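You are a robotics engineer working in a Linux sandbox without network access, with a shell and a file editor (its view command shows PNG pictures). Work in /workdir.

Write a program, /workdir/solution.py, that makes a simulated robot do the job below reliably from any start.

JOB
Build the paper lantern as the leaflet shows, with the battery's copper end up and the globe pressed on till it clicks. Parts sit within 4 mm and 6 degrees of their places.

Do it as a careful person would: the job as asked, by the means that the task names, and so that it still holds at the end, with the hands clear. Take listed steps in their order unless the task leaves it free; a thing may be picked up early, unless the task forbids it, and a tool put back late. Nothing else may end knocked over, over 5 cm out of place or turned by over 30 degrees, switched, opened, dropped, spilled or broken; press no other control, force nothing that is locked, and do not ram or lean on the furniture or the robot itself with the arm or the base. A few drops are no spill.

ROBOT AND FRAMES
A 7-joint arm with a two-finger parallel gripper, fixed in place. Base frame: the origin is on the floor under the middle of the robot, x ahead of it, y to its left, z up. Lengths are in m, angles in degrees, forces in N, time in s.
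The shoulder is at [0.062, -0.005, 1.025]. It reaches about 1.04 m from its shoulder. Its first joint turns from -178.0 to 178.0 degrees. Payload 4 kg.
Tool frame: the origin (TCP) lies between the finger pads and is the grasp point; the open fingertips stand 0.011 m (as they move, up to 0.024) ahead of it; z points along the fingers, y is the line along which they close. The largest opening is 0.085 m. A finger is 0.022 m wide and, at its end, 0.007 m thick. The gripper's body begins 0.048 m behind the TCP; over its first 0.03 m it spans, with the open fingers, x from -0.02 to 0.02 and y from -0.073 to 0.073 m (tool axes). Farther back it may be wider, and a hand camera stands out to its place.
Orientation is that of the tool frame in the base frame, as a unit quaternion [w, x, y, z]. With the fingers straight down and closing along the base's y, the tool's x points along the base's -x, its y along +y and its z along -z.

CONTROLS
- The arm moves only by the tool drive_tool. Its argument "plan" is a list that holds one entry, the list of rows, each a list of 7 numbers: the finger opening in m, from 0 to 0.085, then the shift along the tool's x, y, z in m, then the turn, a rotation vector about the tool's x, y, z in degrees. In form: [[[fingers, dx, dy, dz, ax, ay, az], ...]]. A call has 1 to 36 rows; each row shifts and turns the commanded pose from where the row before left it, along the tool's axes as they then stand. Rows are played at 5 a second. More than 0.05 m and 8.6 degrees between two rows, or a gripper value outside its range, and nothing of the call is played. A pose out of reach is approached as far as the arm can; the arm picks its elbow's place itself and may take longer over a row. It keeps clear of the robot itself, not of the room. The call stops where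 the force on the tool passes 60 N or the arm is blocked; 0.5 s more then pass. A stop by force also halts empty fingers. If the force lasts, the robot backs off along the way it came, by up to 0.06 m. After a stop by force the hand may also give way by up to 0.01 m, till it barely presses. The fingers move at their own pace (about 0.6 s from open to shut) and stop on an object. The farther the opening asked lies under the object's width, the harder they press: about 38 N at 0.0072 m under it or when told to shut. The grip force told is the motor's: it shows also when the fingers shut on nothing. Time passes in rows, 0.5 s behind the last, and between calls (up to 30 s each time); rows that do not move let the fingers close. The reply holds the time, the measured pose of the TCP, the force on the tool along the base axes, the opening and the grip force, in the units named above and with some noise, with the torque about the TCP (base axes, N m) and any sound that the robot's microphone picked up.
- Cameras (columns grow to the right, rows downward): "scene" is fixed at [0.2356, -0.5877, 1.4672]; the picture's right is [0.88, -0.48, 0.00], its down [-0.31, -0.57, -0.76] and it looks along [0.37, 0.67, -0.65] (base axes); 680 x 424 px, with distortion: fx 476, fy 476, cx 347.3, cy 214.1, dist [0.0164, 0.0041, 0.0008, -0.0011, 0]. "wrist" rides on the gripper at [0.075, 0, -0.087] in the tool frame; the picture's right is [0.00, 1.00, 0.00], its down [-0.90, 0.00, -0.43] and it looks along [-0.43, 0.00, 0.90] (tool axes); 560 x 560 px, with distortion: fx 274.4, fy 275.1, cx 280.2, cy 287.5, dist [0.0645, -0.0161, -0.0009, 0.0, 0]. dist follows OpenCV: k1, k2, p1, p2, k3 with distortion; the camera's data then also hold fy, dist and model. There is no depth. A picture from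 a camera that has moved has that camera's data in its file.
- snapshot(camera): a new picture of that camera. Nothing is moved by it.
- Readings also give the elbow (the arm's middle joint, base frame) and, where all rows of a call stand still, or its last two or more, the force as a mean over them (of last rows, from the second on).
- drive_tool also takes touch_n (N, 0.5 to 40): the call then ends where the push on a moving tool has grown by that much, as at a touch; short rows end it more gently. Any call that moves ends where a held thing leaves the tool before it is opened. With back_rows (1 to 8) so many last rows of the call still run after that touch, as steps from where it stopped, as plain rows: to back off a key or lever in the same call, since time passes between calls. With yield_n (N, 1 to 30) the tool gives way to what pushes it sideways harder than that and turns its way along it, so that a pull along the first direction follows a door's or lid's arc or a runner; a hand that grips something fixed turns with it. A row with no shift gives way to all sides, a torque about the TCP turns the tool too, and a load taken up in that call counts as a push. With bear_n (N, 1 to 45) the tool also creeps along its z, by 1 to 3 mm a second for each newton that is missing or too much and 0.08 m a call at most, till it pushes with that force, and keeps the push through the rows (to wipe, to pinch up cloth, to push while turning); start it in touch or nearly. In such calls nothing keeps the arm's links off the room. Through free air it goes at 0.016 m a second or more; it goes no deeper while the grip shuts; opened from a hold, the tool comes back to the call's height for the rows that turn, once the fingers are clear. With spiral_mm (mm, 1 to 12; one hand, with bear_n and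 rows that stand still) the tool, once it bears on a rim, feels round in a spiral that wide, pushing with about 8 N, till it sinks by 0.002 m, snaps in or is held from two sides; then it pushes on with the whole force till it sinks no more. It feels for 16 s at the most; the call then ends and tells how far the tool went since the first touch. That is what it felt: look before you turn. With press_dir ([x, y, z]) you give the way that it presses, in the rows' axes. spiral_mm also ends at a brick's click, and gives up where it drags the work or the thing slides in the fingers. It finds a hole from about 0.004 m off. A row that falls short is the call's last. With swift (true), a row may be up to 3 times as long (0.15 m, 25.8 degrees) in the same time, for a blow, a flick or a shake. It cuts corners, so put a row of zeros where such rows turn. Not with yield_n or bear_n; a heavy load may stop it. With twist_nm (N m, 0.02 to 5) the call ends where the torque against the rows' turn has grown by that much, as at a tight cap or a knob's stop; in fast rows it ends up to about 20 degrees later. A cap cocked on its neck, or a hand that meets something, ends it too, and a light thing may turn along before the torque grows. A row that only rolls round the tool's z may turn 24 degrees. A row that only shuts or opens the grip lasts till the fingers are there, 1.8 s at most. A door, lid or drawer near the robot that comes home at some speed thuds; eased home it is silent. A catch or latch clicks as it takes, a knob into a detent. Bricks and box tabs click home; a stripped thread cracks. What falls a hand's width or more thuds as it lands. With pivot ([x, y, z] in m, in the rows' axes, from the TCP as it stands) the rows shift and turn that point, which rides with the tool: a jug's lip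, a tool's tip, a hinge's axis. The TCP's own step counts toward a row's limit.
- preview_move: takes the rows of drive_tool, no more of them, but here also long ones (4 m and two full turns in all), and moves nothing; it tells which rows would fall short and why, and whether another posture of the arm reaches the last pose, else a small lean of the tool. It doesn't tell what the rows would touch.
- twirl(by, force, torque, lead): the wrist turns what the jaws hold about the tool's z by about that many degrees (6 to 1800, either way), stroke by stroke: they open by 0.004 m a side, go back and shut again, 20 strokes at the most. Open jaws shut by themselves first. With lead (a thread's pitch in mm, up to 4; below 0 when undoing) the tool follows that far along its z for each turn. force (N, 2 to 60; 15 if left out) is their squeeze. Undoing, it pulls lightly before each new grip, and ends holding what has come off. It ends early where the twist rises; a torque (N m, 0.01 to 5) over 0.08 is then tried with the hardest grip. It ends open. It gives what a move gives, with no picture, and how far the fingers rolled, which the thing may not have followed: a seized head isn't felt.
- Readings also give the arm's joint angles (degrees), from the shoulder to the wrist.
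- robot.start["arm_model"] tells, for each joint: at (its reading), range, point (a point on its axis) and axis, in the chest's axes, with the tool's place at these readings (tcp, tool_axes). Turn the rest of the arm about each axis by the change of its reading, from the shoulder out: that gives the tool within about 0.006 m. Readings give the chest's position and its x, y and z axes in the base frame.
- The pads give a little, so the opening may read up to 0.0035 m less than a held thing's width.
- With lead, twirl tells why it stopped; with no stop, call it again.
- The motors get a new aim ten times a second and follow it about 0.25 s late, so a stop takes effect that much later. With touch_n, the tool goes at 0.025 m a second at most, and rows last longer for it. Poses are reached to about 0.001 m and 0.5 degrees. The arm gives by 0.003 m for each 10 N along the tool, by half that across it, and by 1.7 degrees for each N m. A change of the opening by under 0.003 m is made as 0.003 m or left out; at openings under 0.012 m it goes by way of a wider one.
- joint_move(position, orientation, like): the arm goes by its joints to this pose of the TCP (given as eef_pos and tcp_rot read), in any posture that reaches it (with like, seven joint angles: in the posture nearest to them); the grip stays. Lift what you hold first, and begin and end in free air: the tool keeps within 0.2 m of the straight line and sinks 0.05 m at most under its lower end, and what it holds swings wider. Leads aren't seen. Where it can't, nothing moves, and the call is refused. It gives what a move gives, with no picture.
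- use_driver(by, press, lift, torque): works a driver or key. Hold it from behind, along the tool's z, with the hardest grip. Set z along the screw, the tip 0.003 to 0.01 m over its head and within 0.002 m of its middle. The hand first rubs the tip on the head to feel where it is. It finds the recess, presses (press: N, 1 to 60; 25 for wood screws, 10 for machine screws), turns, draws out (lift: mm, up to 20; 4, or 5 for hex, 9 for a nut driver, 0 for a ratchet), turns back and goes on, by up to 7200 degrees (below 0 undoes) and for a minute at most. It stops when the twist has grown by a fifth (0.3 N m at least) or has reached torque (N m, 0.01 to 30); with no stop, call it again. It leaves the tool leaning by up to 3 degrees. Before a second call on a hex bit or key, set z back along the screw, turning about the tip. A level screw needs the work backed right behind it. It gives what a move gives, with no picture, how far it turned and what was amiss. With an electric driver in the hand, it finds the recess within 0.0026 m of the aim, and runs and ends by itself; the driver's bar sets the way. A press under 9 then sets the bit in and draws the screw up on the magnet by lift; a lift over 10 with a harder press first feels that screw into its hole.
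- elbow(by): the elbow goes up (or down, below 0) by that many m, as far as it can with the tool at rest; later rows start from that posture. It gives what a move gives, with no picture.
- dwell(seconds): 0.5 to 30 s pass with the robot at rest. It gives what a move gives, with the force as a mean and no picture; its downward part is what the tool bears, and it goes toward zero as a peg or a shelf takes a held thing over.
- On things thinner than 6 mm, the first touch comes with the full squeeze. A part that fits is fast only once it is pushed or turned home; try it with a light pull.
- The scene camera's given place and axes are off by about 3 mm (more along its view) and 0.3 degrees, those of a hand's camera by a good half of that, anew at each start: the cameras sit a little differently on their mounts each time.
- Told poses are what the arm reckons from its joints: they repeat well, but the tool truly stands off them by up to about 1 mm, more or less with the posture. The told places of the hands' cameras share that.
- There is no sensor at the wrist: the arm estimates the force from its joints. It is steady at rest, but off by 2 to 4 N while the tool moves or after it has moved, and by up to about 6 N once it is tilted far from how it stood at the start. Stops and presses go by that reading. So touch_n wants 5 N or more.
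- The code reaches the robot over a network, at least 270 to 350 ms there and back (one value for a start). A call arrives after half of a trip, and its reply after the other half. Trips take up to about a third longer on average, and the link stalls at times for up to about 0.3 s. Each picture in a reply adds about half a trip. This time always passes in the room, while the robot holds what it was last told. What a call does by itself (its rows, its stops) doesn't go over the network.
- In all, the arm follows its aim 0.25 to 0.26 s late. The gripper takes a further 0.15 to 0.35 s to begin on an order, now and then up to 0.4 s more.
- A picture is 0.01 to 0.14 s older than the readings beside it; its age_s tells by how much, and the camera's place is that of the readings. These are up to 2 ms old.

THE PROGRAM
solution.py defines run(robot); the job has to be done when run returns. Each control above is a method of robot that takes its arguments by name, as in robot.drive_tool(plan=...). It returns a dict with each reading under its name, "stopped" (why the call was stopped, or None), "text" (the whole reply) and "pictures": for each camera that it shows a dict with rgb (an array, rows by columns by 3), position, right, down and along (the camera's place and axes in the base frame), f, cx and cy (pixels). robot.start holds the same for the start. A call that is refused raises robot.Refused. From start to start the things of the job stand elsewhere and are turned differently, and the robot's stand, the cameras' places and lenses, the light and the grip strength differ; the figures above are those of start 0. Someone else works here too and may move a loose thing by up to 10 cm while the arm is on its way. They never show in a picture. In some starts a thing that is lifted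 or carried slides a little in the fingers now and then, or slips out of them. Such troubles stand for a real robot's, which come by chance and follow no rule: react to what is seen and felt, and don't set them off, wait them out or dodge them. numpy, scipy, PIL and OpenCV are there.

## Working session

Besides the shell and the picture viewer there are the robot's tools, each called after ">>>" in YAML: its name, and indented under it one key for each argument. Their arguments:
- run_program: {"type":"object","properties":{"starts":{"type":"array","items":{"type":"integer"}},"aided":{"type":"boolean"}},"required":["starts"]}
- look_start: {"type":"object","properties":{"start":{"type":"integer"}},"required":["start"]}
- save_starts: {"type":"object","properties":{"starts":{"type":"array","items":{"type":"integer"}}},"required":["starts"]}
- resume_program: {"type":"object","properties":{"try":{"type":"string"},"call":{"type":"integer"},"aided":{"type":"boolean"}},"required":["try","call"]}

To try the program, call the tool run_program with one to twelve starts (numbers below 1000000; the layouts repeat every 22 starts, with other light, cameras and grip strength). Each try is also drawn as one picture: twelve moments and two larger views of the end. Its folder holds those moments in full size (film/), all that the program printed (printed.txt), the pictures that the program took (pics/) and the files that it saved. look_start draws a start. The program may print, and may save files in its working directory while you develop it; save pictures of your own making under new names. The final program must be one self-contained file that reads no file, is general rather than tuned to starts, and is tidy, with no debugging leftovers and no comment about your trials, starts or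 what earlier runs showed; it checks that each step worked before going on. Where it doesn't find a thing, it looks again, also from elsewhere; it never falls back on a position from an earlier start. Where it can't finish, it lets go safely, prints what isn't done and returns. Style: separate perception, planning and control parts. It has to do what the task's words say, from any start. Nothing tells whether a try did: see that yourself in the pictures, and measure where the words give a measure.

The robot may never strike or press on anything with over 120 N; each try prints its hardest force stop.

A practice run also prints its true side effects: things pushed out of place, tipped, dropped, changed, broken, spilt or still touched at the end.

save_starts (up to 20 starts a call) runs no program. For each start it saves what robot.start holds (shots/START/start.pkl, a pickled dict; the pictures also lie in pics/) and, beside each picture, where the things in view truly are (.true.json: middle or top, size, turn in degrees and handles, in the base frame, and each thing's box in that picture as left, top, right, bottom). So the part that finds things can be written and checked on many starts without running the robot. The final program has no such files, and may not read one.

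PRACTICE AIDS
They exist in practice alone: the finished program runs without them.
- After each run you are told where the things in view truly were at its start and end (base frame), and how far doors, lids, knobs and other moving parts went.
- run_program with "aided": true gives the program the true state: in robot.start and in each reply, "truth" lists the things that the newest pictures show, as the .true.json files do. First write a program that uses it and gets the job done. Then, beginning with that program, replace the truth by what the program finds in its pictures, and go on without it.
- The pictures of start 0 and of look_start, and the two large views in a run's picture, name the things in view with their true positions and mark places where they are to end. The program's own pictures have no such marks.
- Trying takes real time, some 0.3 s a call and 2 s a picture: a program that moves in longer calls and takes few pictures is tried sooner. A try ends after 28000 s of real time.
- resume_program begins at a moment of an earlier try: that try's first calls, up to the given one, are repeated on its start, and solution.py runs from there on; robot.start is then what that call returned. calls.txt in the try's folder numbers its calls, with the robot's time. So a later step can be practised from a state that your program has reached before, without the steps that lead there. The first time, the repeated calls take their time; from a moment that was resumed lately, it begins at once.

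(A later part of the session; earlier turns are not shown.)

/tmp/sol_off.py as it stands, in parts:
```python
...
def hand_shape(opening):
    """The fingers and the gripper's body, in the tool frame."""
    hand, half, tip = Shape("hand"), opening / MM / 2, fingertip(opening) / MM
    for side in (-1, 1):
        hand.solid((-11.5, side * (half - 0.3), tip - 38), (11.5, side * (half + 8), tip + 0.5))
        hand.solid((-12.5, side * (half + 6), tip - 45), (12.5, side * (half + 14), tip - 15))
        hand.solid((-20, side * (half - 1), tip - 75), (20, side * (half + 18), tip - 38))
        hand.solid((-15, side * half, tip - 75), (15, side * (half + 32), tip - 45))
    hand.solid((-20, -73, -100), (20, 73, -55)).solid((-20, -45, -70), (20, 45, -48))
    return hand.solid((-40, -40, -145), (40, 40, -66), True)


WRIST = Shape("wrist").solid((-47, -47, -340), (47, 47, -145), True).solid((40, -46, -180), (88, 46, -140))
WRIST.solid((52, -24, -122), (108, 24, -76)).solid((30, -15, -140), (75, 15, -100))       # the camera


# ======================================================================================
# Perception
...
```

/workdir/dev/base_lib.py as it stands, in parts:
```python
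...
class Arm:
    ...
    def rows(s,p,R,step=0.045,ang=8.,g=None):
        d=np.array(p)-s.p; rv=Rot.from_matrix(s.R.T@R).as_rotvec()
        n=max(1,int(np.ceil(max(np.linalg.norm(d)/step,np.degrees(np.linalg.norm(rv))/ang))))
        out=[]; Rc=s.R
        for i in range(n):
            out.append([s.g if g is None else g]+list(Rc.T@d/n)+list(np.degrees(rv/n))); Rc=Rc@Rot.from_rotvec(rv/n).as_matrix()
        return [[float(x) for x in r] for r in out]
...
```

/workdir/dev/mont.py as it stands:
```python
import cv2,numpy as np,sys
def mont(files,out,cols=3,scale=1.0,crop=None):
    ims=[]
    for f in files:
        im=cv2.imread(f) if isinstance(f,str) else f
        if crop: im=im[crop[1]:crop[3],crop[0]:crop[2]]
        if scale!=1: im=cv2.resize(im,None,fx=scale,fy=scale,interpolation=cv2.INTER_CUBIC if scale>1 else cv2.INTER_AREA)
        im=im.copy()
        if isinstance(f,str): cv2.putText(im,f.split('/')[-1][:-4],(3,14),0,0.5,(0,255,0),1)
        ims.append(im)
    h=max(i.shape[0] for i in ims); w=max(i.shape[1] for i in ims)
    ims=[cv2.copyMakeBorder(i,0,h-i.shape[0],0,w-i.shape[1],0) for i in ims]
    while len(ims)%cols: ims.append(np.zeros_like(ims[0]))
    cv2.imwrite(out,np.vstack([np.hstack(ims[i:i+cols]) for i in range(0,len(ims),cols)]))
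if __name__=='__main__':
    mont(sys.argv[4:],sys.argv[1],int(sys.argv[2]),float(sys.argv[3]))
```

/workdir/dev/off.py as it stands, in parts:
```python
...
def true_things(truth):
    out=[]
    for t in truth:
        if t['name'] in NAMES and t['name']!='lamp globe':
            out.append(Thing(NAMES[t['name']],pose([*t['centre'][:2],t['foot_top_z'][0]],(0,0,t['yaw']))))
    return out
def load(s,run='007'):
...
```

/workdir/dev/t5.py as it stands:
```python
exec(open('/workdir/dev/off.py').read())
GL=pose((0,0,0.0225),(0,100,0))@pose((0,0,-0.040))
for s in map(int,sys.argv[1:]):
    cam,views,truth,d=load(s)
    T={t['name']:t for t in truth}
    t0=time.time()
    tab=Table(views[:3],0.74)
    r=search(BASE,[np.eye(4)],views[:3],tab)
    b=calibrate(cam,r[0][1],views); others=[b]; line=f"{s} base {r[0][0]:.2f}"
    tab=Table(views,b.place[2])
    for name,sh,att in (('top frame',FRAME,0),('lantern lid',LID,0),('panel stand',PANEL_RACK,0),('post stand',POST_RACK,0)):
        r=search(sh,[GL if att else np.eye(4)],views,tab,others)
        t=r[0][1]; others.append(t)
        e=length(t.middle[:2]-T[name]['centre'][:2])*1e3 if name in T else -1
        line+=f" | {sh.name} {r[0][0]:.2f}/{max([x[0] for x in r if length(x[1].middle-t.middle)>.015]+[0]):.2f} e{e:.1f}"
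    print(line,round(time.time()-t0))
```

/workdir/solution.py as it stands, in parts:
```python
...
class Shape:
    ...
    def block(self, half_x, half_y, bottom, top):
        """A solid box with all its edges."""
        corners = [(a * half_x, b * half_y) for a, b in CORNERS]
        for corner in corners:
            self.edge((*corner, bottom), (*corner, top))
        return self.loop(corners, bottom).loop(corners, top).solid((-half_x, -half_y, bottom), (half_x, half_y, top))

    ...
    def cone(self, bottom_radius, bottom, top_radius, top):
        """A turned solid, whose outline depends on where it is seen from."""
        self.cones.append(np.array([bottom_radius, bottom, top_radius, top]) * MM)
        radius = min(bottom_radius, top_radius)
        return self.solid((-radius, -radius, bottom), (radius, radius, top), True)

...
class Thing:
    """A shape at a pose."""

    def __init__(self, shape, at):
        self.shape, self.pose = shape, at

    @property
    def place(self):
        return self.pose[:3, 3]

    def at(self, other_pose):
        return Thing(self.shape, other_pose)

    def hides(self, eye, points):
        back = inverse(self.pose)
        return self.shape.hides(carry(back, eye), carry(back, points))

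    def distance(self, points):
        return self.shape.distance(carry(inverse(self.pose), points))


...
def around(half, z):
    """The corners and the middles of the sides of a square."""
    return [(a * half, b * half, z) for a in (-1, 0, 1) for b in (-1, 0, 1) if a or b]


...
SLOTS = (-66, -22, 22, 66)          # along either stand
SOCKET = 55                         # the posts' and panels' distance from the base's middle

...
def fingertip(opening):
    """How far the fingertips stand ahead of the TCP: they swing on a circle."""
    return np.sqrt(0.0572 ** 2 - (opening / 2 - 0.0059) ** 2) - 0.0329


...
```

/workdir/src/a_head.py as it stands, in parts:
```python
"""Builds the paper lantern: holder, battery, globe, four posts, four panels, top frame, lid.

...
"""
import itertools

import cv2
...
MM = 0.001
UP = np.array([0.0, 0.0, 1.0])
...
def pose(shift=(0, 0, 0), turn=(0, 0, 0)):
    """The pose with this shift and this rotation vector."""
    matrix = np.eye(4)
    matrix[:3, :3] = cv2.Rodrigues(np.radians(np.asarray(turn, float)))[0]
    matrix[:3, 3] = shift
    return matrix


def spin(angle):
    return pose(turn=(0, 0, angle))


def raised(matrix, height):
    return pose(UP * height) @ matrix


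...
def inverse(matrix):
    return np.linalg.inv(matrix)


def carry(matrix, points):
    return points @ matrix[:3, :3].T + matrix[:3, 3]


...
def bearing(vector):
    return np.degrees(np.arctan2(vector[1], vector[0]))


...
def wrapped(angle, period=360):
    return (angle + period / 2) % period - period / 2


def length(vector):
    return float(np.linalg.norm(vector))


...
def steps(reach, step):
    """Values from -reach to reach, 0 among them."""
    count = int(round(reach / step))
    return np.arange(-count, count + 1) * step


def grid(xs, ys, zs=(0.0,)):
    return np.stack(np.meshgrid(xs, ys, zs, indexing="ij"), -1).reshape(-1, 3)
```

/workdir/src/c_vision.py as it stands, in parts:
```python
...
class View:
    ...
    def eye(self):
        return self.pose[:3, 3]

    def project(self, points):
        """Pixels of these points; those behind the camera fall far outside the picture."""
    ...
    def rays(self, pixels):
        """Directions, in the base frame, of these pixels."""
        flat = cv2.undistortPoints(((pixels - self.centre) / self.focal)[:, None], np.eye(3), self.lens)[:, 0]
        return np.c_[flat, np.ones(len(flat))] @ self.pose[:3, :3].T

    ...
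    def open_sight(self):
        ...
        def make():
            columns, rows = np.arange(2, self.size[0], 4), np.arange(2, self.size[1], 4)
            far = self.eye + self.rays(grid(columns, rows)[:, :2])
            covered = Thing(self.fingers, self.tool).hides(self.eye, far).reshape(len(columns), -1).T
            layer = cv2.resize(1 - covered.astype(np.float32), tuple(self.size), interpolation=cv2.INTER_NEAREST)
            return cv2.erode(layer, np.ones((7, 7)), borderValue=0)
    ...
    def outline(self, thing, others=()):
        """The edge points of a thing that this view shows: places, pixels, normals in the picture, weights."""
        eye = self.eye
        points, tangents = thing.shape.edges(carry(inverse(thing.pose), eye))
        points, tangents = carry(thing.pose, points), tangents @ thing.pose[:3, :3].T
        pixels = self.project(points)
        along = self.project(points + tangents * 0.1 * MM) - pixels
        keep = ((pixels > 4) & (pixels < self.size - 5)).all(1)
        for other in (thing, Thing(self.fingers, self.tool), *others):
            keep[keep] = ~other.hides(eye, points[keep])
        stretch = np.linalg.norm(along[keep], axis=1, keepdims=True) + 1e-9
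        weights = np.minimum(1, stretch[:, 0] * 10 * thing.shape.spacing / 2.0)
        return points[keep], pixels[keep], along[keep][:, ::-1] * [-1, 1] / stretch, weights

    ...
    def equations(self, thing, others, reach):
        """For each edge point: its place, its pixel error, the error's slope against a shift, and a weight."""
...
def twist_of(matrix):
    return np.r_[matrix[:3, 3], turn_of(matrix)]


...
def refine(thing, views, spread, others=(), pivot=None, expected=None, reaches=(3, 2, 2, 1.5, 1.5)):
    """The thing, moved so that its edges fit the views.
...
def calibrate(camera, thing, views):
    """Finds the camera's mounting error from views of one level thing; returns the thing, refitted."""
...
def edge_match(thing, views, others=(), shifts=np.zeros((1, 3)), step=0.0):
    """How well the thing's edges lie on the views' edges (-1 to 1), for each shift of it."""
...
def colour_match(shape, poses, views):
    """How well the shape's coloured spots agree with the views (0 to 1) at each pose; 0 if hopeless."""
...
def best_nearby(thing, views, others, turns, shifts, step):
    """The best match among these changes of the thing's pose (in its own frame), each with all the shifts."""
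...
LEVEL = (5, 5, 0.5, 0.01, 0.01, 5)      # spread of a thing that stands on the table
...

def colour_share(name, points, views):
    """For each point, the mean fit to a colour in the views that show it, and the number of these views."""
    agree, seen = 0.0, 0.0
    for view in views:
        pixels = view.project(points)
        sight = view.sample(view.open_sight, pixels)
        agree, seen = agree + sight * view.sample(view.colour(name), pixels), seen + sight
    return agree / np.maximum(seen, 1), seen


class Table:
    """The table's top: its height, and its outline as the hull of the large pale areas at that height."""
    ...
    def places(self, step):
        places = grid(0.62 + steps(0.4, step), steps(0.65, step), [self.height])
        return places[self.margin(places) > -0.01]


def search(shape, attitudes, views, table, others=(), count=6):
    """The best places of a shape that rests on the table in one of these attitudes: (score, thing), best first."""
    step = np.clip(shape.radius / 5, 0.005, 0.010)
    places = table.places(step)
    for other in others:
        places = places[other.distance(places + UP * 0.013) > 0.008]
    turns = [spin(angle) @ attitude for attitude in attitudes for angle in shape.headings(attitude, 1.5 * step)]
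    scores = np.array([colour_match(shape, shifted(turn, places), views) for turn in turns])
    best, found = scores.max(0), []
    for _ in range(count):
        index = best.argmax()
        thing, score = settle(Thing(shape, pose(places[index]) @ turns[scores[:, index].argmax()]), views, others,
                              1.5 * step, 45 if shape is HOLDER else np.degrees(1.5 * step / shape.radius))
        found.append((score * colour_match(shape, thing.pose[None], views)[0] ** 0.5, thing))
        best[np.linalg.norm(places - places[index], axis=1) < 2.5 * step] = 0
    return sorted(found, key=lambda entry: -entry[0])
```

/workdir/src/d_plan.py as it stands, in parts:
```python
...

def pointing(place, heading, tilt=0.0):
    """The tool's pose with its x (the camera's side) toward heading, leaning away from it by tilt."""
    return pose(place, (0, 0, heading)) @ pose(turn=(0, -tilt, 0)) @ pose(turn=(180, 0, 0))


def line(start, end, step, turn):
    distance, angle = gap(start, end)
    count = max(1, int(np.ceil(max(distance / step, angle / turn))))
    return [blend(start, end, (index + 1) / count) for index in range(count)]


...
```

View /tmp/a.png

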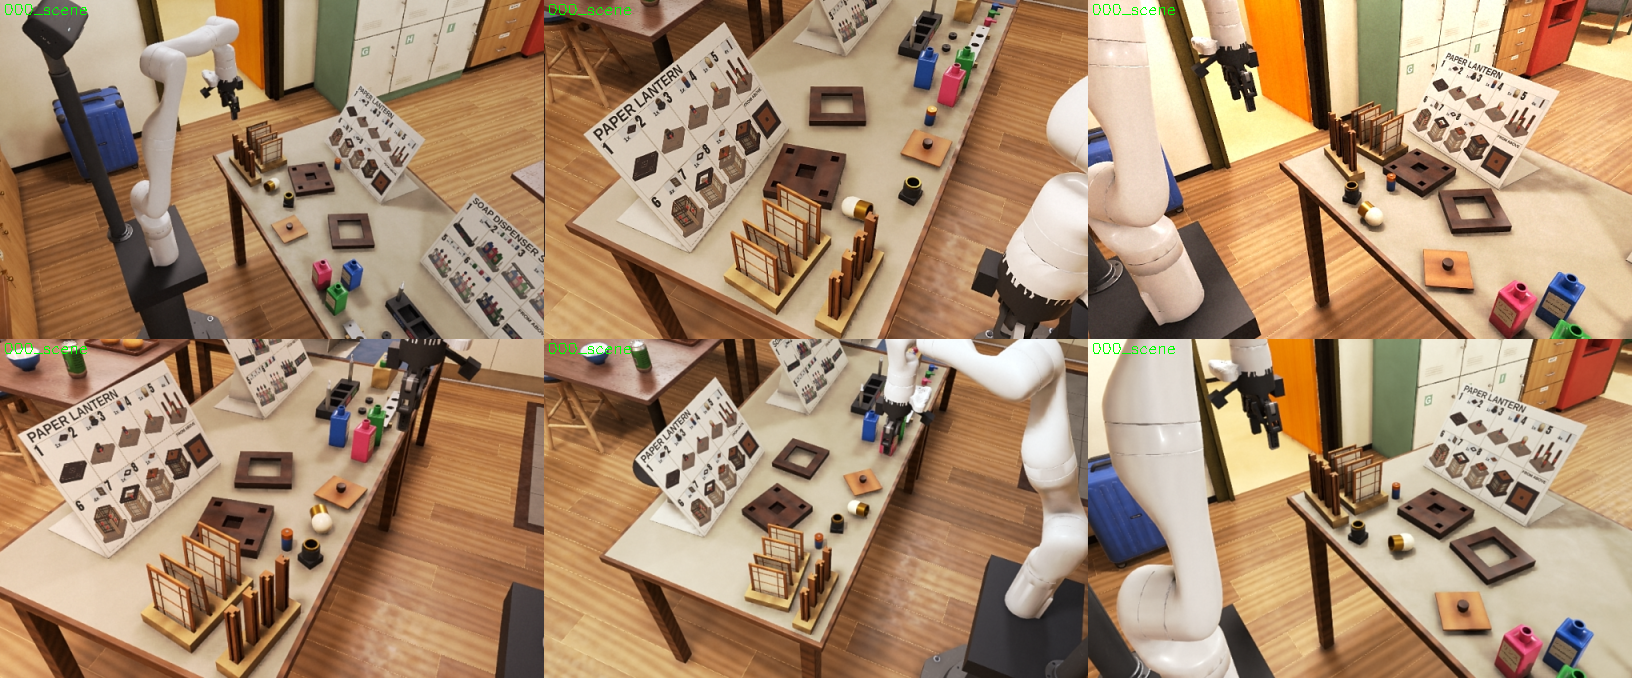

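```bash
cd /workdir && cat > src/b_models.py <<'E'
# ======================================================================================
# Models of the parts and of the hand
# ======================================================================================

class Shape:
    """A model, given in mm: solids (that hide and bump), edges, coloured spots and grips.

    folds is the number of turns about z in which it looks the same, 0 for a round thing.
    """

    def __init__(self, name, folds=1, spacing=3.0):
        self.name, self.folds, self.spacing = name, folds, spacing
        self.middles, self.halves, self.is_round = np.zeros((0, 3)), np.zeros((0, 3)), np.zeros(0, bool)
        self.points, self.tangents = np.zeros((0, 3)), np.zeros((0, 3))
        self.cones, self.spots, self.grips, self.members = [], [], [], []
        self.rests = [np.eye(4)]

    def solid(self, low, high, is_round=False):
        low, high = np.array(low) * MM, np.array(high) * MM
        self.middles = np.vstack([self.middles, (low + high) / 2])
        self.halves = np.vstack([self.halves, np.abs(high - low) / 2])
        self.is_round = np.append(self.is_round, is_round)
        return self

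    def edge(self, start, end):
        start, span = np.array(start, float), np.subtract(end, start)
        count = int(np.clip(length(span) / self.spacing, 2, 24))
        margin = min(0.25, 1.0 / length(span))
        self.points = np.vstack([self.points, (start + np.linspace(margin, 1 - margin, count)[:, None] * span) * MM])
        self.tangents = np.vstack([self.tangents, np.tile(span / length(span), (count, 1))])
        return self

    def loop(self, corners, z):
        for start, end in zip(corners, corners[1:] + corners[:1]):
            self.edge((*start, z), (*end, z))
        return self

    def square(self, half, z, x=0, y=0):
        return self.loop([(x + a * half, y + b * half) for a, b in CORNERS], z)

    def block(self, half_x, half_y, bottom, top):
        """A solid box with all its edges."""
        corners = [(a * half_x, b * half_y) for a, b in CORNERS]
        for corner in corners:
            self.edge((*corner, bottom), (*corner, top))
        return self.loop(corners, bottom).loop(corners, top).solid((-half_x, -half_y, bottom), (half_x, half_y, top))

    def ring(self, radius, z):
        points = circle(radius, z, max(10, int(2 * np.pi * radius / self.spacing)))
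        self.points = np.vstack([self.points, points * MM])
        self.tangents = np.vstack([self.tangents, np.cross(UP, points) / radius])
        return self

    def cone(self, bottom_radius, bottom, top_radius, top):
        """A turned solid, whose outline depends on where it is seen from."""
        self.cones.append(np.array([bottom_radius, bottom, top_radius, top]) * MM)
        radius = min(bottom_radius, top_radius)
        return self.solid((-radius, -radius, bottom), (radius, radius, top), True)

    def colour(self, name, points):
        self.spots.append((name, np.array(points, float) * MM))
        return self

    def grip(self, point, headings, width, cost=0.0):
        """Ways to pinch the shape from above, at this point, with the camera's side toward each heading."""
        self.grips += [(pointing(np.array(point) * MM, heading), width * MM, cost) for heading in headings]
        return self

    def rest(self, turn, height):
        """Another way to lie on the table: turned so, with the origin at this height."""
        self.rests.append(pose(UP * height * MM, turn))
        return self

    def holding(self, members):
        """A copy that carries these things, which are placed in its frame."""
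        whole = copy.copy(self)
        whole.members = list(members)
        return whole

    @property
    def middle(self):
        return ((self.middles - self.halves).min(0) + (self.middles + self.halves).max(0)) / 2

    @property
    def radius(self):
        """Half of the largest extent."""
        return ((self.middles + self.halves).max(0) - self.middle).max()

    def headings(self, attitude, step):
        """The turns about the upright that look different in this attitude, so fine that no point skips a step."""
        period = 360 if abs(attitude[2, 2]) < 0.99 else 360 / self.folds if self.folds else 1
        return np.linspace(0, period, int(np.ceil(np.radians(period) * self.radius / step)), endpoint=False)

    def twins(self, matrix):
        """The poses in which the shape looks the same as in this one."""
        return [matrix @ spin(angle) for angle in np.linspace(0, 360, self.folds or 24, endpoint=False)]

    def edges(self, eye):
        """Points on the edges and on the outline seen from eye, and the piece of edge that each stands for."""
        points, tangents = [self.points], [self.tangents]
        for r0, z0, r1, z1 in self.cones:
            cosine = (r0 + (r1 - r0) * (eye[2] - z0) / (z1 - z0)) / max(np.hypot(eye[0], eye[1]), 1e-6)
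            if abs(cosine) < 0.9:
                for angle in np.arctan2(eye[1], eye[0]) + np.array([1, -1]) * np.arccos(cosine):
                    outward = np.array([np.cos(angle), np.sin(angle), 0])
                    span = outward * (r1 - r0) + UP * (z1 - z0)
                    shares = np.linspace(0.1, 0.9, max(2, int(length(span) / MM / self.spacing)))
                    points.append(outward * r0 + UP * z0 + shares[:, None] * span)
                    tangents.append(np.tile(span / length(span), (len(shares), 1)))
        found = [(np.vstack(points), np.vstack(tangents) * self.spacing * MM)] + [m.edges(eye) for m in self.members]
        return [np.vstack(arrays) for arrays in zip(*found)]

    def hides(self, eye, points):
        """Whether the solids lie between eye and each point."""
        halves = self.halves - 0.3 * MM
        start, way = points[:, None] - self.middles, (eye - points)[:, None] + 1e-9
        first, second = (-halves - start) / way, (halves - start) / way
        enter, leave = np.minimum(first, second).max(2), np.maximum(first, second).min(2)
        if self.is_round.any():
            a, b = (way[..., :2] ** 2).sum(2), (start * way)[..., :2].sum(2)
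            root = np.sqrt(np.maximum(b * b - a * ((start[..., :2] ** 2).sum(2) - halves[:, 0] ** 2), 0))
            enter = np.where(self.is_round, np.maximum(enter, (-b - root) / a), enter)
            leave = np.where(self.is_round, np.minimum(leave, (-b + root) / a), leave)
        hidden = (np.maximum(enter, 0) < np.minimum(leave, 1)).any(1)
        return np.any([hidden] + [member.hides(eye, points) for member in self.members], 0)

    def distance(self, points):
        """The distance of each point from the solids, below 0 inside."""
        offset = points[:, None] - self.middles
        beyond = np.abs(offset) - self.halves
        radial = np.hypot(offset[..., 0], offset[..., 1]) - self.halves[:, 0]
        beyond[:, self.is_round, :2] = radial[:, self.is_round, None] * [1, 0] - [0, 1]
        own = (np.linalg.norm(np.maximum(beyond, 0), axis=2) + np.minimum(beyond.max(2), 0)).min(1)
        return np.min([own] + [member.distance(points) for member in self.members], 0)

    def skin(self):
        """Points all over the solids' surfaces, closer together on thin ones."""
        found = [member.skin() for member in self.members]
        for middle, half, is_round in zip(self.middles, self.halves, self.is_round):
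            spacing = np.clip(half.min(), 0.008, 0.02)
            unit = grid(*(np.linspace(-1, 1, int(np.ceil(2 * h / spacing)) + 1) for h in half))
            unit = unit[np.abs(unit).max(1) > 0.999]
            if is_round:
                unit[:, :2] /= np.maximum(np.hypot(unit[:, :1], unit[:, 1:2]), 1)
            found.append(middle + unit * half)
        return np.vstack(found)


class Thing:
    """A shape at a pose."""

    def __init__(self, shape, at):
        self.shape, self.pose = shape, at

    @property
    def place(self):
        return self.pose[:3, 3]

    @property
    def middle(self):
        return carry(self.pose, self.shape.middle)

    def at(self, other_pose):
        return Thing(self.shape, other_pose)

    def edges(self, eye):
        points, pieces = self.shape.edges(carry(inverse(self.pose), eye))
        return carry(self.pose, points), pieces @ self.pose[:3, :3].T

    def hides(self, eye, points):
        back = inverse(self.pose)
        return self.shape.hides(carry(back, eye), carry(back, points))

    def distance(self, points):
        return self.shape.distance(carry(inverse(self.pose), points))

    def skin(self):
        return carry(self.pose, self.shape.skin())


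def circle(radius, z, count=8):
    angles = np.arange(count) * 2 * np.pi / count
    return np.c_[radius * np.cos(angles), radius * np.sin(angles), np.full(count, z)]


def around(half, z):
    """The corners and the middles of the sides of a square."""
    return [(a * half, b * half, z) for a in (-1, 0, 1) for b in (-1, 0, 1) if a or b]


def column(bottom, top, count=4, x=0, y=0):
    return [(x, y, z) for z in np.linspace(bottom, top, count)]


CORNERS = [(-1, -1), (1, -1), (1, 1), (-1, 1)]
QUARTERS, ALL_ROUND = range(0, 360, 90), range(0, 360, 15)
SLOTS = (-66, -22, 22, 66)          # along either stand
SOCKET = 55                         # the posts' and panels' distance from the base's middle

BASE = Shape("base", 4).block(78, 78, 0, 26).square(20.8, 26)
for _a, _b in CORNERS:
    BASE.square(9.6, 26, _a * SOCKET, _b * SOCKET)
BASE.colour("dark", around(70, 26)).colour("dark", around(35, 26)).colour("pale", around(92, 13))

HOLDER = Shape("holder", 4, 2.5).block(20, 20, 0, 18).cone(19.5, 18, 19.5, 44).cone(16.4, 44, 16.4, 51)
HOLDER.ring(19.5, 44).ring(16.4, 51).ring(13.4, 51).grip((0, 0, 35), ALL_ROUND, 39)
HOLDER.colour("black", column(4, 30) + around(14, 6)).colour("pale", circle(52, 15))

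BATTERY = Shape("battery", 0, 2.5).cone(12.8, 0, 12.8, 48.5).ring(12.8, 0).ring(12.8, 36.5).ring(12.6, 48.2)
BATTERY.ring(3.5, 50).grip((0, 0, 48), ALL_ROUND, 25.6)
BATTERY.colour("warm", circle(8, 48.5, 6)).colour("pale", circle(25, 48)).colour("pale", circle(36, 30))

GLOBE = Shape("globe", 0, 2.5).cone(20.2, 0, 20.2, 26).ring(20.2, 0).ring(17, 0).ring(20.2, 26)
GLOBE.cone(20.2, 26, 22.2, 35).cone(22.2, 35, 22.4, 44).cone(22.4, 44, 18.5, 54).cone(18.5, 54, 7, 63)
GLOBE.colour("warm", np.vstack([circle(12, 6, 4), circle(12, 14, 4)])).colour("white", circle(9, 48, 4))
GLOBE.colour("pale", circle(40, 10)).grip((0, 0, 40), ALL_ROUND, 45).rest((0, 100, 0), 29.5)

POST = Shape("post", 1, 2.0).solid((-9, -9, 0), (9, 9, 150))        # grooved toward its x and y
_section = [(-9, -9), (9, -9), (9, -3.25), (4.5, -3.25), (4.5, 3.25), (9, 3.25),
            (9, 9), (3.25, 9), (3.25, 4.5), (-3.25, 4.5), (-3.25, 9), (-9, 9)]
POST.loop(_section, 150).loop(_section, 0).colour("wood", column(30, 145, 6)).grip((0, 0, 132), QUARTERS, 18)
for _corner in _section:
    if max(map(abs, _corner)) == 9:
        POST.edge((*_corner, 0), (*_corner, 150))

PANEL = Shape("panel", 2, 1.5).block(49.5, 2.5, 0, 131)
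PANEL.colour("wood", [(x, 0, 128) for x in (-45, -20, 20, 45)] + column(40, 110, 3, 46) + column(40, 110, 3, -46))
for _x in (0, -20, 20):
    PANEL.grip((_x, 0, 122), (0, 180), 5, abs(_x) / 50)

FRAME = Shape("top frame", 4).square(74, 20).square(74, 0).square(43.5, 20).square(43.5, 8)
for _a, _b in CORNERS:
    FRAME.edge((74 * _a, 74 * _b, 0), (74 * _a, 74 * _b, 20))
for _side in (-1, 1):
    FRAME.solid((-74, 43.5 * _side, 8), (74, 74 * _side, 20)).solid((43.5 * _side, -74, 8), (74 * _side, 74, 20))
    FRAME.solid((-74, 65 * _side, 0), (74, 74 * _side, 13)).solid((65 * _side, -74, 0), (74 * _side, 74, 13))
    FRAME.grip((0, 58.75 * _side, 16), (0, 180), 30.5).grip((58.75 * _side, 0, 16), (90, 270), 30.5)
FRAME.colour("dark", around(66, 20)).colour("dark", around(52, 20))
FRAME.colour("pale", around(22, 10)).colour("pale", around(88, 10))

LID = Shape("lid", 4).block(50, 50, 7, 12).solid((-42.7, -42.7, 0), (42.7, 42.7, 8)).cone(12, 12, 12, 30)
LID.ring(11.7, 30.7).grip((0, 0, 26.5), ALL_ROUND, 24)
LID.colour("warm", around(42, 12)).colour("dark", column(16, 28, 3)).colour("pale", around(62, 10))

POST_STAND = Shape("post stand", 2).block(92, 26, 0, 28)
PANEL_STAND = Shape("panel stand", 2).block(92, 62, 0, 26)
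BOTTLE = Shape("bottle", 0).solid((-36, -36, 0), (36, 36, 120), True)

POST_RACK = Shape("stand with posts", 2).block(92, 26, 0, 28)
POST_RACK.colour("wood", [point for x in SLOTS for point in column(50, 150, 4, x)])
POST_RACK.colour("pale", [(x, y, 14) for x in (-104, 104) for y in (-15, 15)] + [(0, -40, 14), (0, 40, 14)])
PANEL_RACK = Shape("stand with panels", 2).block(92, 62, 0, 26)
PANEL_RACK.colour("wood", [(x, y, z) for x in SLOTS for y in (-45, 0, 45) for z in (30, 65, 100)])
PANEL_RACK.colour("pale", [(x, y, 13) for x in (-108, 108) for y in (-40, 40)] + [(0, -76, 13), (0, 76, 13)])
for _x in SLOTS:
    POST_RACK.solid((_x - 9, -9, 28), (_x + 9, 9, 156))
    PANEL_RACK.solid((_x - 3, -49.5, 26), (_x + 3, 49.5, 137))
    for _a, _b in CORNERS:
        POST_RACK.edge((_x + 9 * _a, 9 * _b, 30), (_x + 9 * _a, 9 * _b, 100))
        PANEL_RACK.edge((_x + 3 * _a, 49.5 * _b, 28), (_x + 3 * _a, 49.5 * _b, 60))


class Joint:
    """How a kind of part sits in the lantern: its seats on the base, how deep it goes in, and what guides it."""

    def __init__(self, shape, seats, depth, guide):
        self.shape, self.seats, self.depth, self.guide = shape, seats, depth * MM, guide


def seat_at(x, y, z):
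    return pose(np.array([x, y, z]) * MM)


LEAFLET = [
    Joint(HOLDER, [seat_at(0, 0, 6)], 20, BASE),
    Joint(BATTERY, [seat_at(0, 0, 24)], 33, HOLDER),
    Joint(GLOBE, [seat_at(0, 0, 50)], 7, HOLDER),
    Joint(POST, [spin(angle) @ seat_at(-SOCKET, -SOCKET, 6) for angle in QUARTERS], 20, BASE),
    Joint(PANEL, [spin(angle) @ seat_at(0, -SOCKET, 26) for angle in QUARTERS], 130, POST),
    Joint(FRAME, [seat_at(0, 0, 148)], 9, POST),
    Joint(LID, [seat_at(0, 0, 161)], 7, FRAME),
]


def fingertip(opening):
    """How far the fingertips stand ahead of the TCP: they swing on a circle."""
    return np.sqrt(0.0572 ** 2 - (opening / 2 - 0.0059) ** 2) - 0.0329


def hand_shape(opening):
    """The fingers, the gripper's body, the wrist and the camera, in the tool frame."""
    hand, half, tip = Shape("hand"), opening / MM / 2, fingertip(opening) / MM
    for side in (-1, 1):
        hand.solid((-11.5, side * (half - 0.3), tip - 38), (11.5, side * (half + 8), tip + 0.5))
        hand.solid((-12.5, side * (half + 6), tip - 45), (12.5, side * (half + 14), tip - 15))
        hand.solid((-20, side * (half - 1), tip - 75), (20, side * (half + 18), tip - 38))
        hand.solid((-15, side * half, tip - 75), (15, side * (half + 32), tip - 45))
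    hand.solid((-20, -73, -100), (20, 73, -55)).solid((-20, -45, -70), (20, 45, -48))
    hand.solid((-40, -40, -145), (40, 40, -66), True).solid((-47, -47, -340), (47, 47, -145), True)
    hand.solid((40, -46, -180), (88, 46, -140)).solid((30, -15, -140), (75, 15, -100))
    return hand.solid((52, -24, -122), (108, 24, -88))


E
python3 - <<'E'
s=open('/workdir/src/a_head.py').read()
s=s.replace("import itertools\n","import copy\nimport itertools\n")
s=s.replace('''def raised(''','''def pointing(place, heading, tilt=0.0):
    """The tool's pose with its x (the camera's side) toward heading, leaning away from it by tilt."""
    return pose(place, (0, 0, heading)) @ pose(turn=(0, -tilt, 0)) @ pose(turn=(180, 0, 0))


def raised(''')
open('/workdir/src/a_head.py','w').write(s)
s=open('/workdir/src/c_vision.py').read()
s=s.replace('''        points, tangents = thing.shape.edges(carry(inverse(thing.pose), eye))
        points, tangents = carry(thing.pose, points), tangents @ thing.pose[:3, :3].T
        pixels = self.project(points)
        along = self.project(points + tangents * 0.1 * MM) - pixels
''','''        points, pieces = thing.edges(eye)
        pixels = self.project(points)
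        along = (self.project(points + pieces / 20) - pixels) * 20
''')
s=s.replace('''        weights = np.minimum(1, stretch[:, 0] * 10 * thing.shape.spacing / 2.0)
        return points[keep], pixels[keep], along[keep][:, ::-1] * [-1, 1] / stretch, weights''','''        return points[keep], pixels[keep], along[keep][:, ::-1] * [-1, 1] / stretch, np.minimum(1, stretch[:, 0] / 2)''')
s=s.replace('''far = self.eye + self.rays(grid(columns, rows)[:, :2])''','''far = self.eye + self.rays(grid(columns, rows)[:, :2])''')
i=s.index('LEVEL = '); j=s.index('def colour_share')
s=s[:i]+'''LEVEL = (5, 5, 0.5, 0.01, 0.01, 5)      # spread of a thing that rests on the table


def upright_pivot(thing):
    """The frame, in the thing's own, that has its middle for origin and the base frame's axes."""
    return inverse(thing.pose) @ pose(thing.middle)


def settle(thing, views, others=(), reach=0.008, swing=8.0):
    """The best fit of a thing that rests on the table within reach and swing of this pose, and its score."""
    if thing.shape.folds == 0 and abs(thing.pose[2, 2]) > 0.99:
        swing = 0
    while reach > 0.003:
        pivot, step = upright_pivot(thing), np.clip(reach / 8, 0.0015, 0.004)
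        angle = np.degrees(step / thing.shape.radius)
        turns = [pivot @ spin(turn) @ inverse(pivot) for turn in steps(swing, angle)]
        thing = best_nearby(thing, views, others, turns, grid(steps(reach, step), steps(reach, step)), step)
        reach, swing = 1.5 * step, min(swing, angle)
    thing = refine(thing, views, LEVEL, others, upright_pivot(thing))
    return thing, edge_match(thing, views, others)[0]


'''+s[j:]
s=s.replace("return places[self.margin(places) > -0.01]","return places[self.margin(places) > -0.05]")
i=s.index('    best, found = scores.max(0)')
s=s[:i]+'''    best, found = scores.max(0), []
    reach = 0.03 if shape.radius > 0.08 else 1.5 * step
    for _ in range(count):
        index = best.argmax()
        thing = Thing(shape, pose(places[index]) @ turns[scores[:, index].argmax()])
        thing, score = settle(thing, views, others, reach, 45 if shape is HOLDER else np.degrees(reach / shape.radius))
        found.append((score * colour_match(shape, thing.pose[None], views)[0] ** 0.5, thing))
        best[np.linalg.norm(places - places[index], axis=1) < reach + step] = 0
    return sorted(found, key=lambda entry: -entry[0])


'''
open('/workdir/src/c_vision.py','w').write(s)
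s=open('/workdir/src/d_plan.py').read()
i=s.index('def pointing'); j=s.index('def line')
s=s[:i]+s[j:]
open('/workdir/src/d_plan.py','w').write(s)
E
export OMP_NUM_THREADS=1; (python3 dev/t5.py 22 26 27 & python3 dev/t5.py 29 30 32; wait)
```

```text
29 base 0.61 | top frame 0.70/0.21 e1.9 | lid 0.73/0.34 e1.9 | stand with panels 0.26/0.23 e47.6 | stand with posts 0.59/0.13 e1.9 33
30 base 0.67 | top frame 0.80/0.20 e0.4 | lid 0.72/0.32 e1.8 | stand with panels 0.47/0.40 e0.5 | stand with posts 0.63/0.38 e0.4 37
32 base 0.74 | top frame 0.76/0.24 e0.1 | lid 0.73/0.24 e0.9 | stand with panels 0.53/0.21 e0.0 | stand with posts 0.60/0.36 e0.7 32
22 base 0.72 | top frame 0.75/0.36 e0.9 | lid 0.75/0.31 e0.6 | stand with panels 0.55/0.36 e1.2 | stand with posts 0.68/0.31 e1.1 32
26 base 0.65 | top frame 0.70/0.40 e0.0 | lid 0.74/0.27 e0.8 | stand with panels 0.51/0.21 e0.5 | stand with posts 0.55/0.16 e0.8 37
27 base 0.57 | top frame 0.57/0.12 e5.8 | lid 0.59/0.23 e4.5 | stand with panels 0.40/0.28 e2.7 | stand with posts 0.50/0.29 e3.2 36
```

```bash
cd /workdir && cat > dev/t7.py <<'E'
exec(open('/workdir/dev/off.py').read())
for s in map(int,sys.argv[1:]):
    cam,views,truth,d=load(s)
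    b0=[t for t in true_things(truth) if t.shape is BASE][0]
    tab=Table(views[:3],0.74)
    r=search(BASE,[np.eye(4)],views[:3],tab)
    b=r[0][1]
    print(s,(b.place-b0.place)*1e3,wrapped(bearing(b.pose[:,0])-bearing(b0.pose[:,0]),90))
    for i in range(3):
        b=calibrate(cam,b,views)
        print('  ',(b.place-b0.place)*1e3,twist_of(cam.error)*[1e3,1e3,1e3,1,1,1],edge_match(b,views))
E
python3 dev/t7.py 27 29
```

```text
27 [ 0.26   3.327 -1.879] -0.11173254980860747
   [ 0.259  3.329 -1.879] [ 0.027  0.02  -0.017  0.    -0.    -0.   ] [0.397]
   [ 0.258  3.33  -1.879] [ 0.027  0.02  -0.017  0.     0.    -0.   ] [0.397]
   [ 0.257  3.331 -1.879] [ 0.027  0.02  -0.017  0.    -0.    -0.   ] [0.397]
29 [-0.224 -2.988 -0.557] 0.318471771495183
   [ 0.064 -1.615 -1.361] [ 1.917 -0.997 -0.641 -0.192 -0.301  0.137] [0.656]
   [ 0.703 -0.16  -0.589] [ 0.148  0.041 -1.502 -0.082 -0.275  0.178] [0.779]
   [ 0.769 -0.146 -0.677] [ 0.069  0.025 -1.295 -0.067 -0.25   0.175] [0.774]
```

```bash
cd /workdir && cat > dev/t7.py <<'E'
exec(open('/workdir/dev/off.py').read())
cam,views,truth,d=load(27)
b0=[t for t in true_things(truth) if t.shape is BASE][0]
b=b0.at(pose((0.00026,0.0033,-0.0019))@b0.pose)
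for v in views:
    P,e,S,w=v.equations(b,(),6)
    if len(P): print(len(P),np.percentile(e,[5,25,50,75,95]),w.mean(),np.abs(S).max())
import inspect; print(inspect.getsource(robust_step))
b=calibrate(cam,b,views);print('  ',(b.place-b0.place)*1e3,twist_of(cam.error)*[1e3,1e3,1e3,1,1,1],edge_match(b,views))
E
python3 dev/t7.py
```

```text
171 [-1.855 -0.339 -0.06   1.559  2.108] 0.9711690874874129 725.3766422245152
288 [-2.217 -0.471 -0.145  0.198  0.727] 0.9474868473816005 760.2594640533058
316 [-2.915 -0.967 -0.062  1.055  5.225] 0.9240298136586198 786.6613413934512
286 [-3.986 -2.236  1.432  2.612  5.543] 0.8033197416330553 1371.5368408363001
248 [-3.148 -2.258 -0.142  1.81   2.459] 0.9633274198139444 982.6936440973474
248 [-3.738 -3.009 -0.569  2.817  3.773] 0.9492203476420068 882.5813533258558
286 [-5.751 -2.949 -0.301  1.958  4.014] 0.6705252698079938 1648.0433050647043
def robust_step(rows, errors, weights, spread, so_far, reach):
    """The change that best removes the errors, ignoring outliers and keeping within the expected spread."""
    change, prior = np.zeros(len(spread)), np.diag(spread ** -2.0)
    for scale in (reach, reach / 2, reach / 4, reach / 4):
        weighted = rows.T * weights / (1 + ((errors - rows @ change) / scale) ** 2)
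        change = np.linalg.solve(weighted @ rows + prior, weighted @ errors - prior @ so_far)
    return change

   [ 0.259  3.301 -1.9  ] [ 0.029  0.019 -0.018 -0.    -0.    -0.   ] [0.396]
```

```bash
cd /workdir && cat >> dev/t7.py <<'E'
_r=robust_step
def robust_step(rows,errors,weights,spread,so_far,reach):
    c=_r(rows,errors,weights,spread,so_far,reach); print(reach,rows.shape,weights.min(),weights.sum(),np.abs(errors).max(),c*np.r_[1e3,1e3,1e3,1,1,1,1e3,1e3,1e3,1,1,1]); return c
b=calibrate(cam,b,views)
E
python3 dev/t7.py | tail -8
```

```text
    change, prior = np.zeros(len(spread)), np.diag(spread ** -2.0)
    for scale in (reach, reach / 2, reach / 4, reach / 4):
        weighted = rows.T * weights / (1 + ((errors - rows @ change) / scale) ** 2)
        change = np.linalg.solve(weighted @ rows + prior, weighted @ errors - prior @ so_far)
    return change

   [ 0.259  3.301 -1.9  ] [ 0.029  0.019 -0.018 -0.    -0.    -0.   ] [0.396]
6 (1847, 12) 0.0 1665.7540282158986 6.239181041717529 [-0.056 -3.397  1.475 -0.002  0.001 -0.032  0.689  2.573 -4.154 -0.083  0.412  0.085]Traceback (most recent call last):
  File "/workdir/dev/t7.py", line 13, in <module>
    b=calibrate(cam,b,views)
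  File "/tmp/sol_off.py", line 621, in calibrate
    change = robust_step(*map(np.concatenate, (rows, errors, weights)), spread, so_far, reach)
  File "/workdir/dev/t7.py", line 12, in robust_step
    c=_r(rows,errors,weights,spread,so_far,reach); print(reach,rows.shape,weights.min(),weights.sum(),np.abs(errors).max(),c*np.r_[1e3,1e3,1e3,1,1,1,1e3,1e3,1e3,1,1,1]); return c
                                                                          ~~~~~~~~~~~^^
    return umr_minimum(a, axis, None, out, keepdims, initial, where)
ValueError: zero-size array to reduction operation minimum which has no identity
```

```bash
cd /workdir && python3 - <<'E'
s=open('src/b_models.py').read()
i=s.index('    hand.solid((-40, -40, -145)')
s=s[:i]+'''    return hand.solid((-40, -40, -145), (40, 40, -66), True)


WRIST = Shape("wrist").solid((-47, -47, -340), (47, 47, -145), True).solid((40, -46, -180), (88, 46, -140))
WRIST.solid((52, -24, -122), (108, 24, -76)).solid((30, -15, -140), (75, 15, -100))       # the camera


'''
s=s.replace("The fingers, the gripper's body, the wrist and the camera, in","The fingers and the gripper's body, in")
open('src/b_models.py','w').write(s)
E
cat > dev/t8.py <<'E'
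exec(open('/workdir/dev/off.py').read())
cam,views,truth,d=load(29)
T={t['name']:t for t in truth}
things=true_things(truth)
b=calibrate(cam,[t for t in things if t.shape is BASE][0],views)
tab=Table(views,b.place[2]); print(tab.sides.shape)
t=Thing(PANEL_RACK,pose([*T['panel stand']['centre'][:2],b.place[2]],(0,0,T['panel stand']['yaw'])))
print(t.place,colour_match(t.shape,t.pose[None],views),edge_match(t,views))
for sc,x in search(PANEL_RACK,[np.eye(4)],views,tab,[b]): print(round(sc,2),x.place,round(bearing(x.pose[:,0])),colour_match(x.shape,x.pose[None],views))
E
python3 dev/t8.py
```

```text
(17, 3)
[0.754 0.207 0.739] [0.568] [0.607]
0.24 [0.785 0.213 0.739] 10 [0.559]
0.19 [ 0.517 -0.182  0.739] -10 [0.669]
0.17 [0.769 0.187 0.739] 124 [0.59]
0.16 [0.755 0.231 0.74 ] 38 [0.659]
0.1 [ 0.607 -0.114  0.739] 97 [0.45]
0.05 [ 0.42  -0.245  0.739] 114 [0.554]
```

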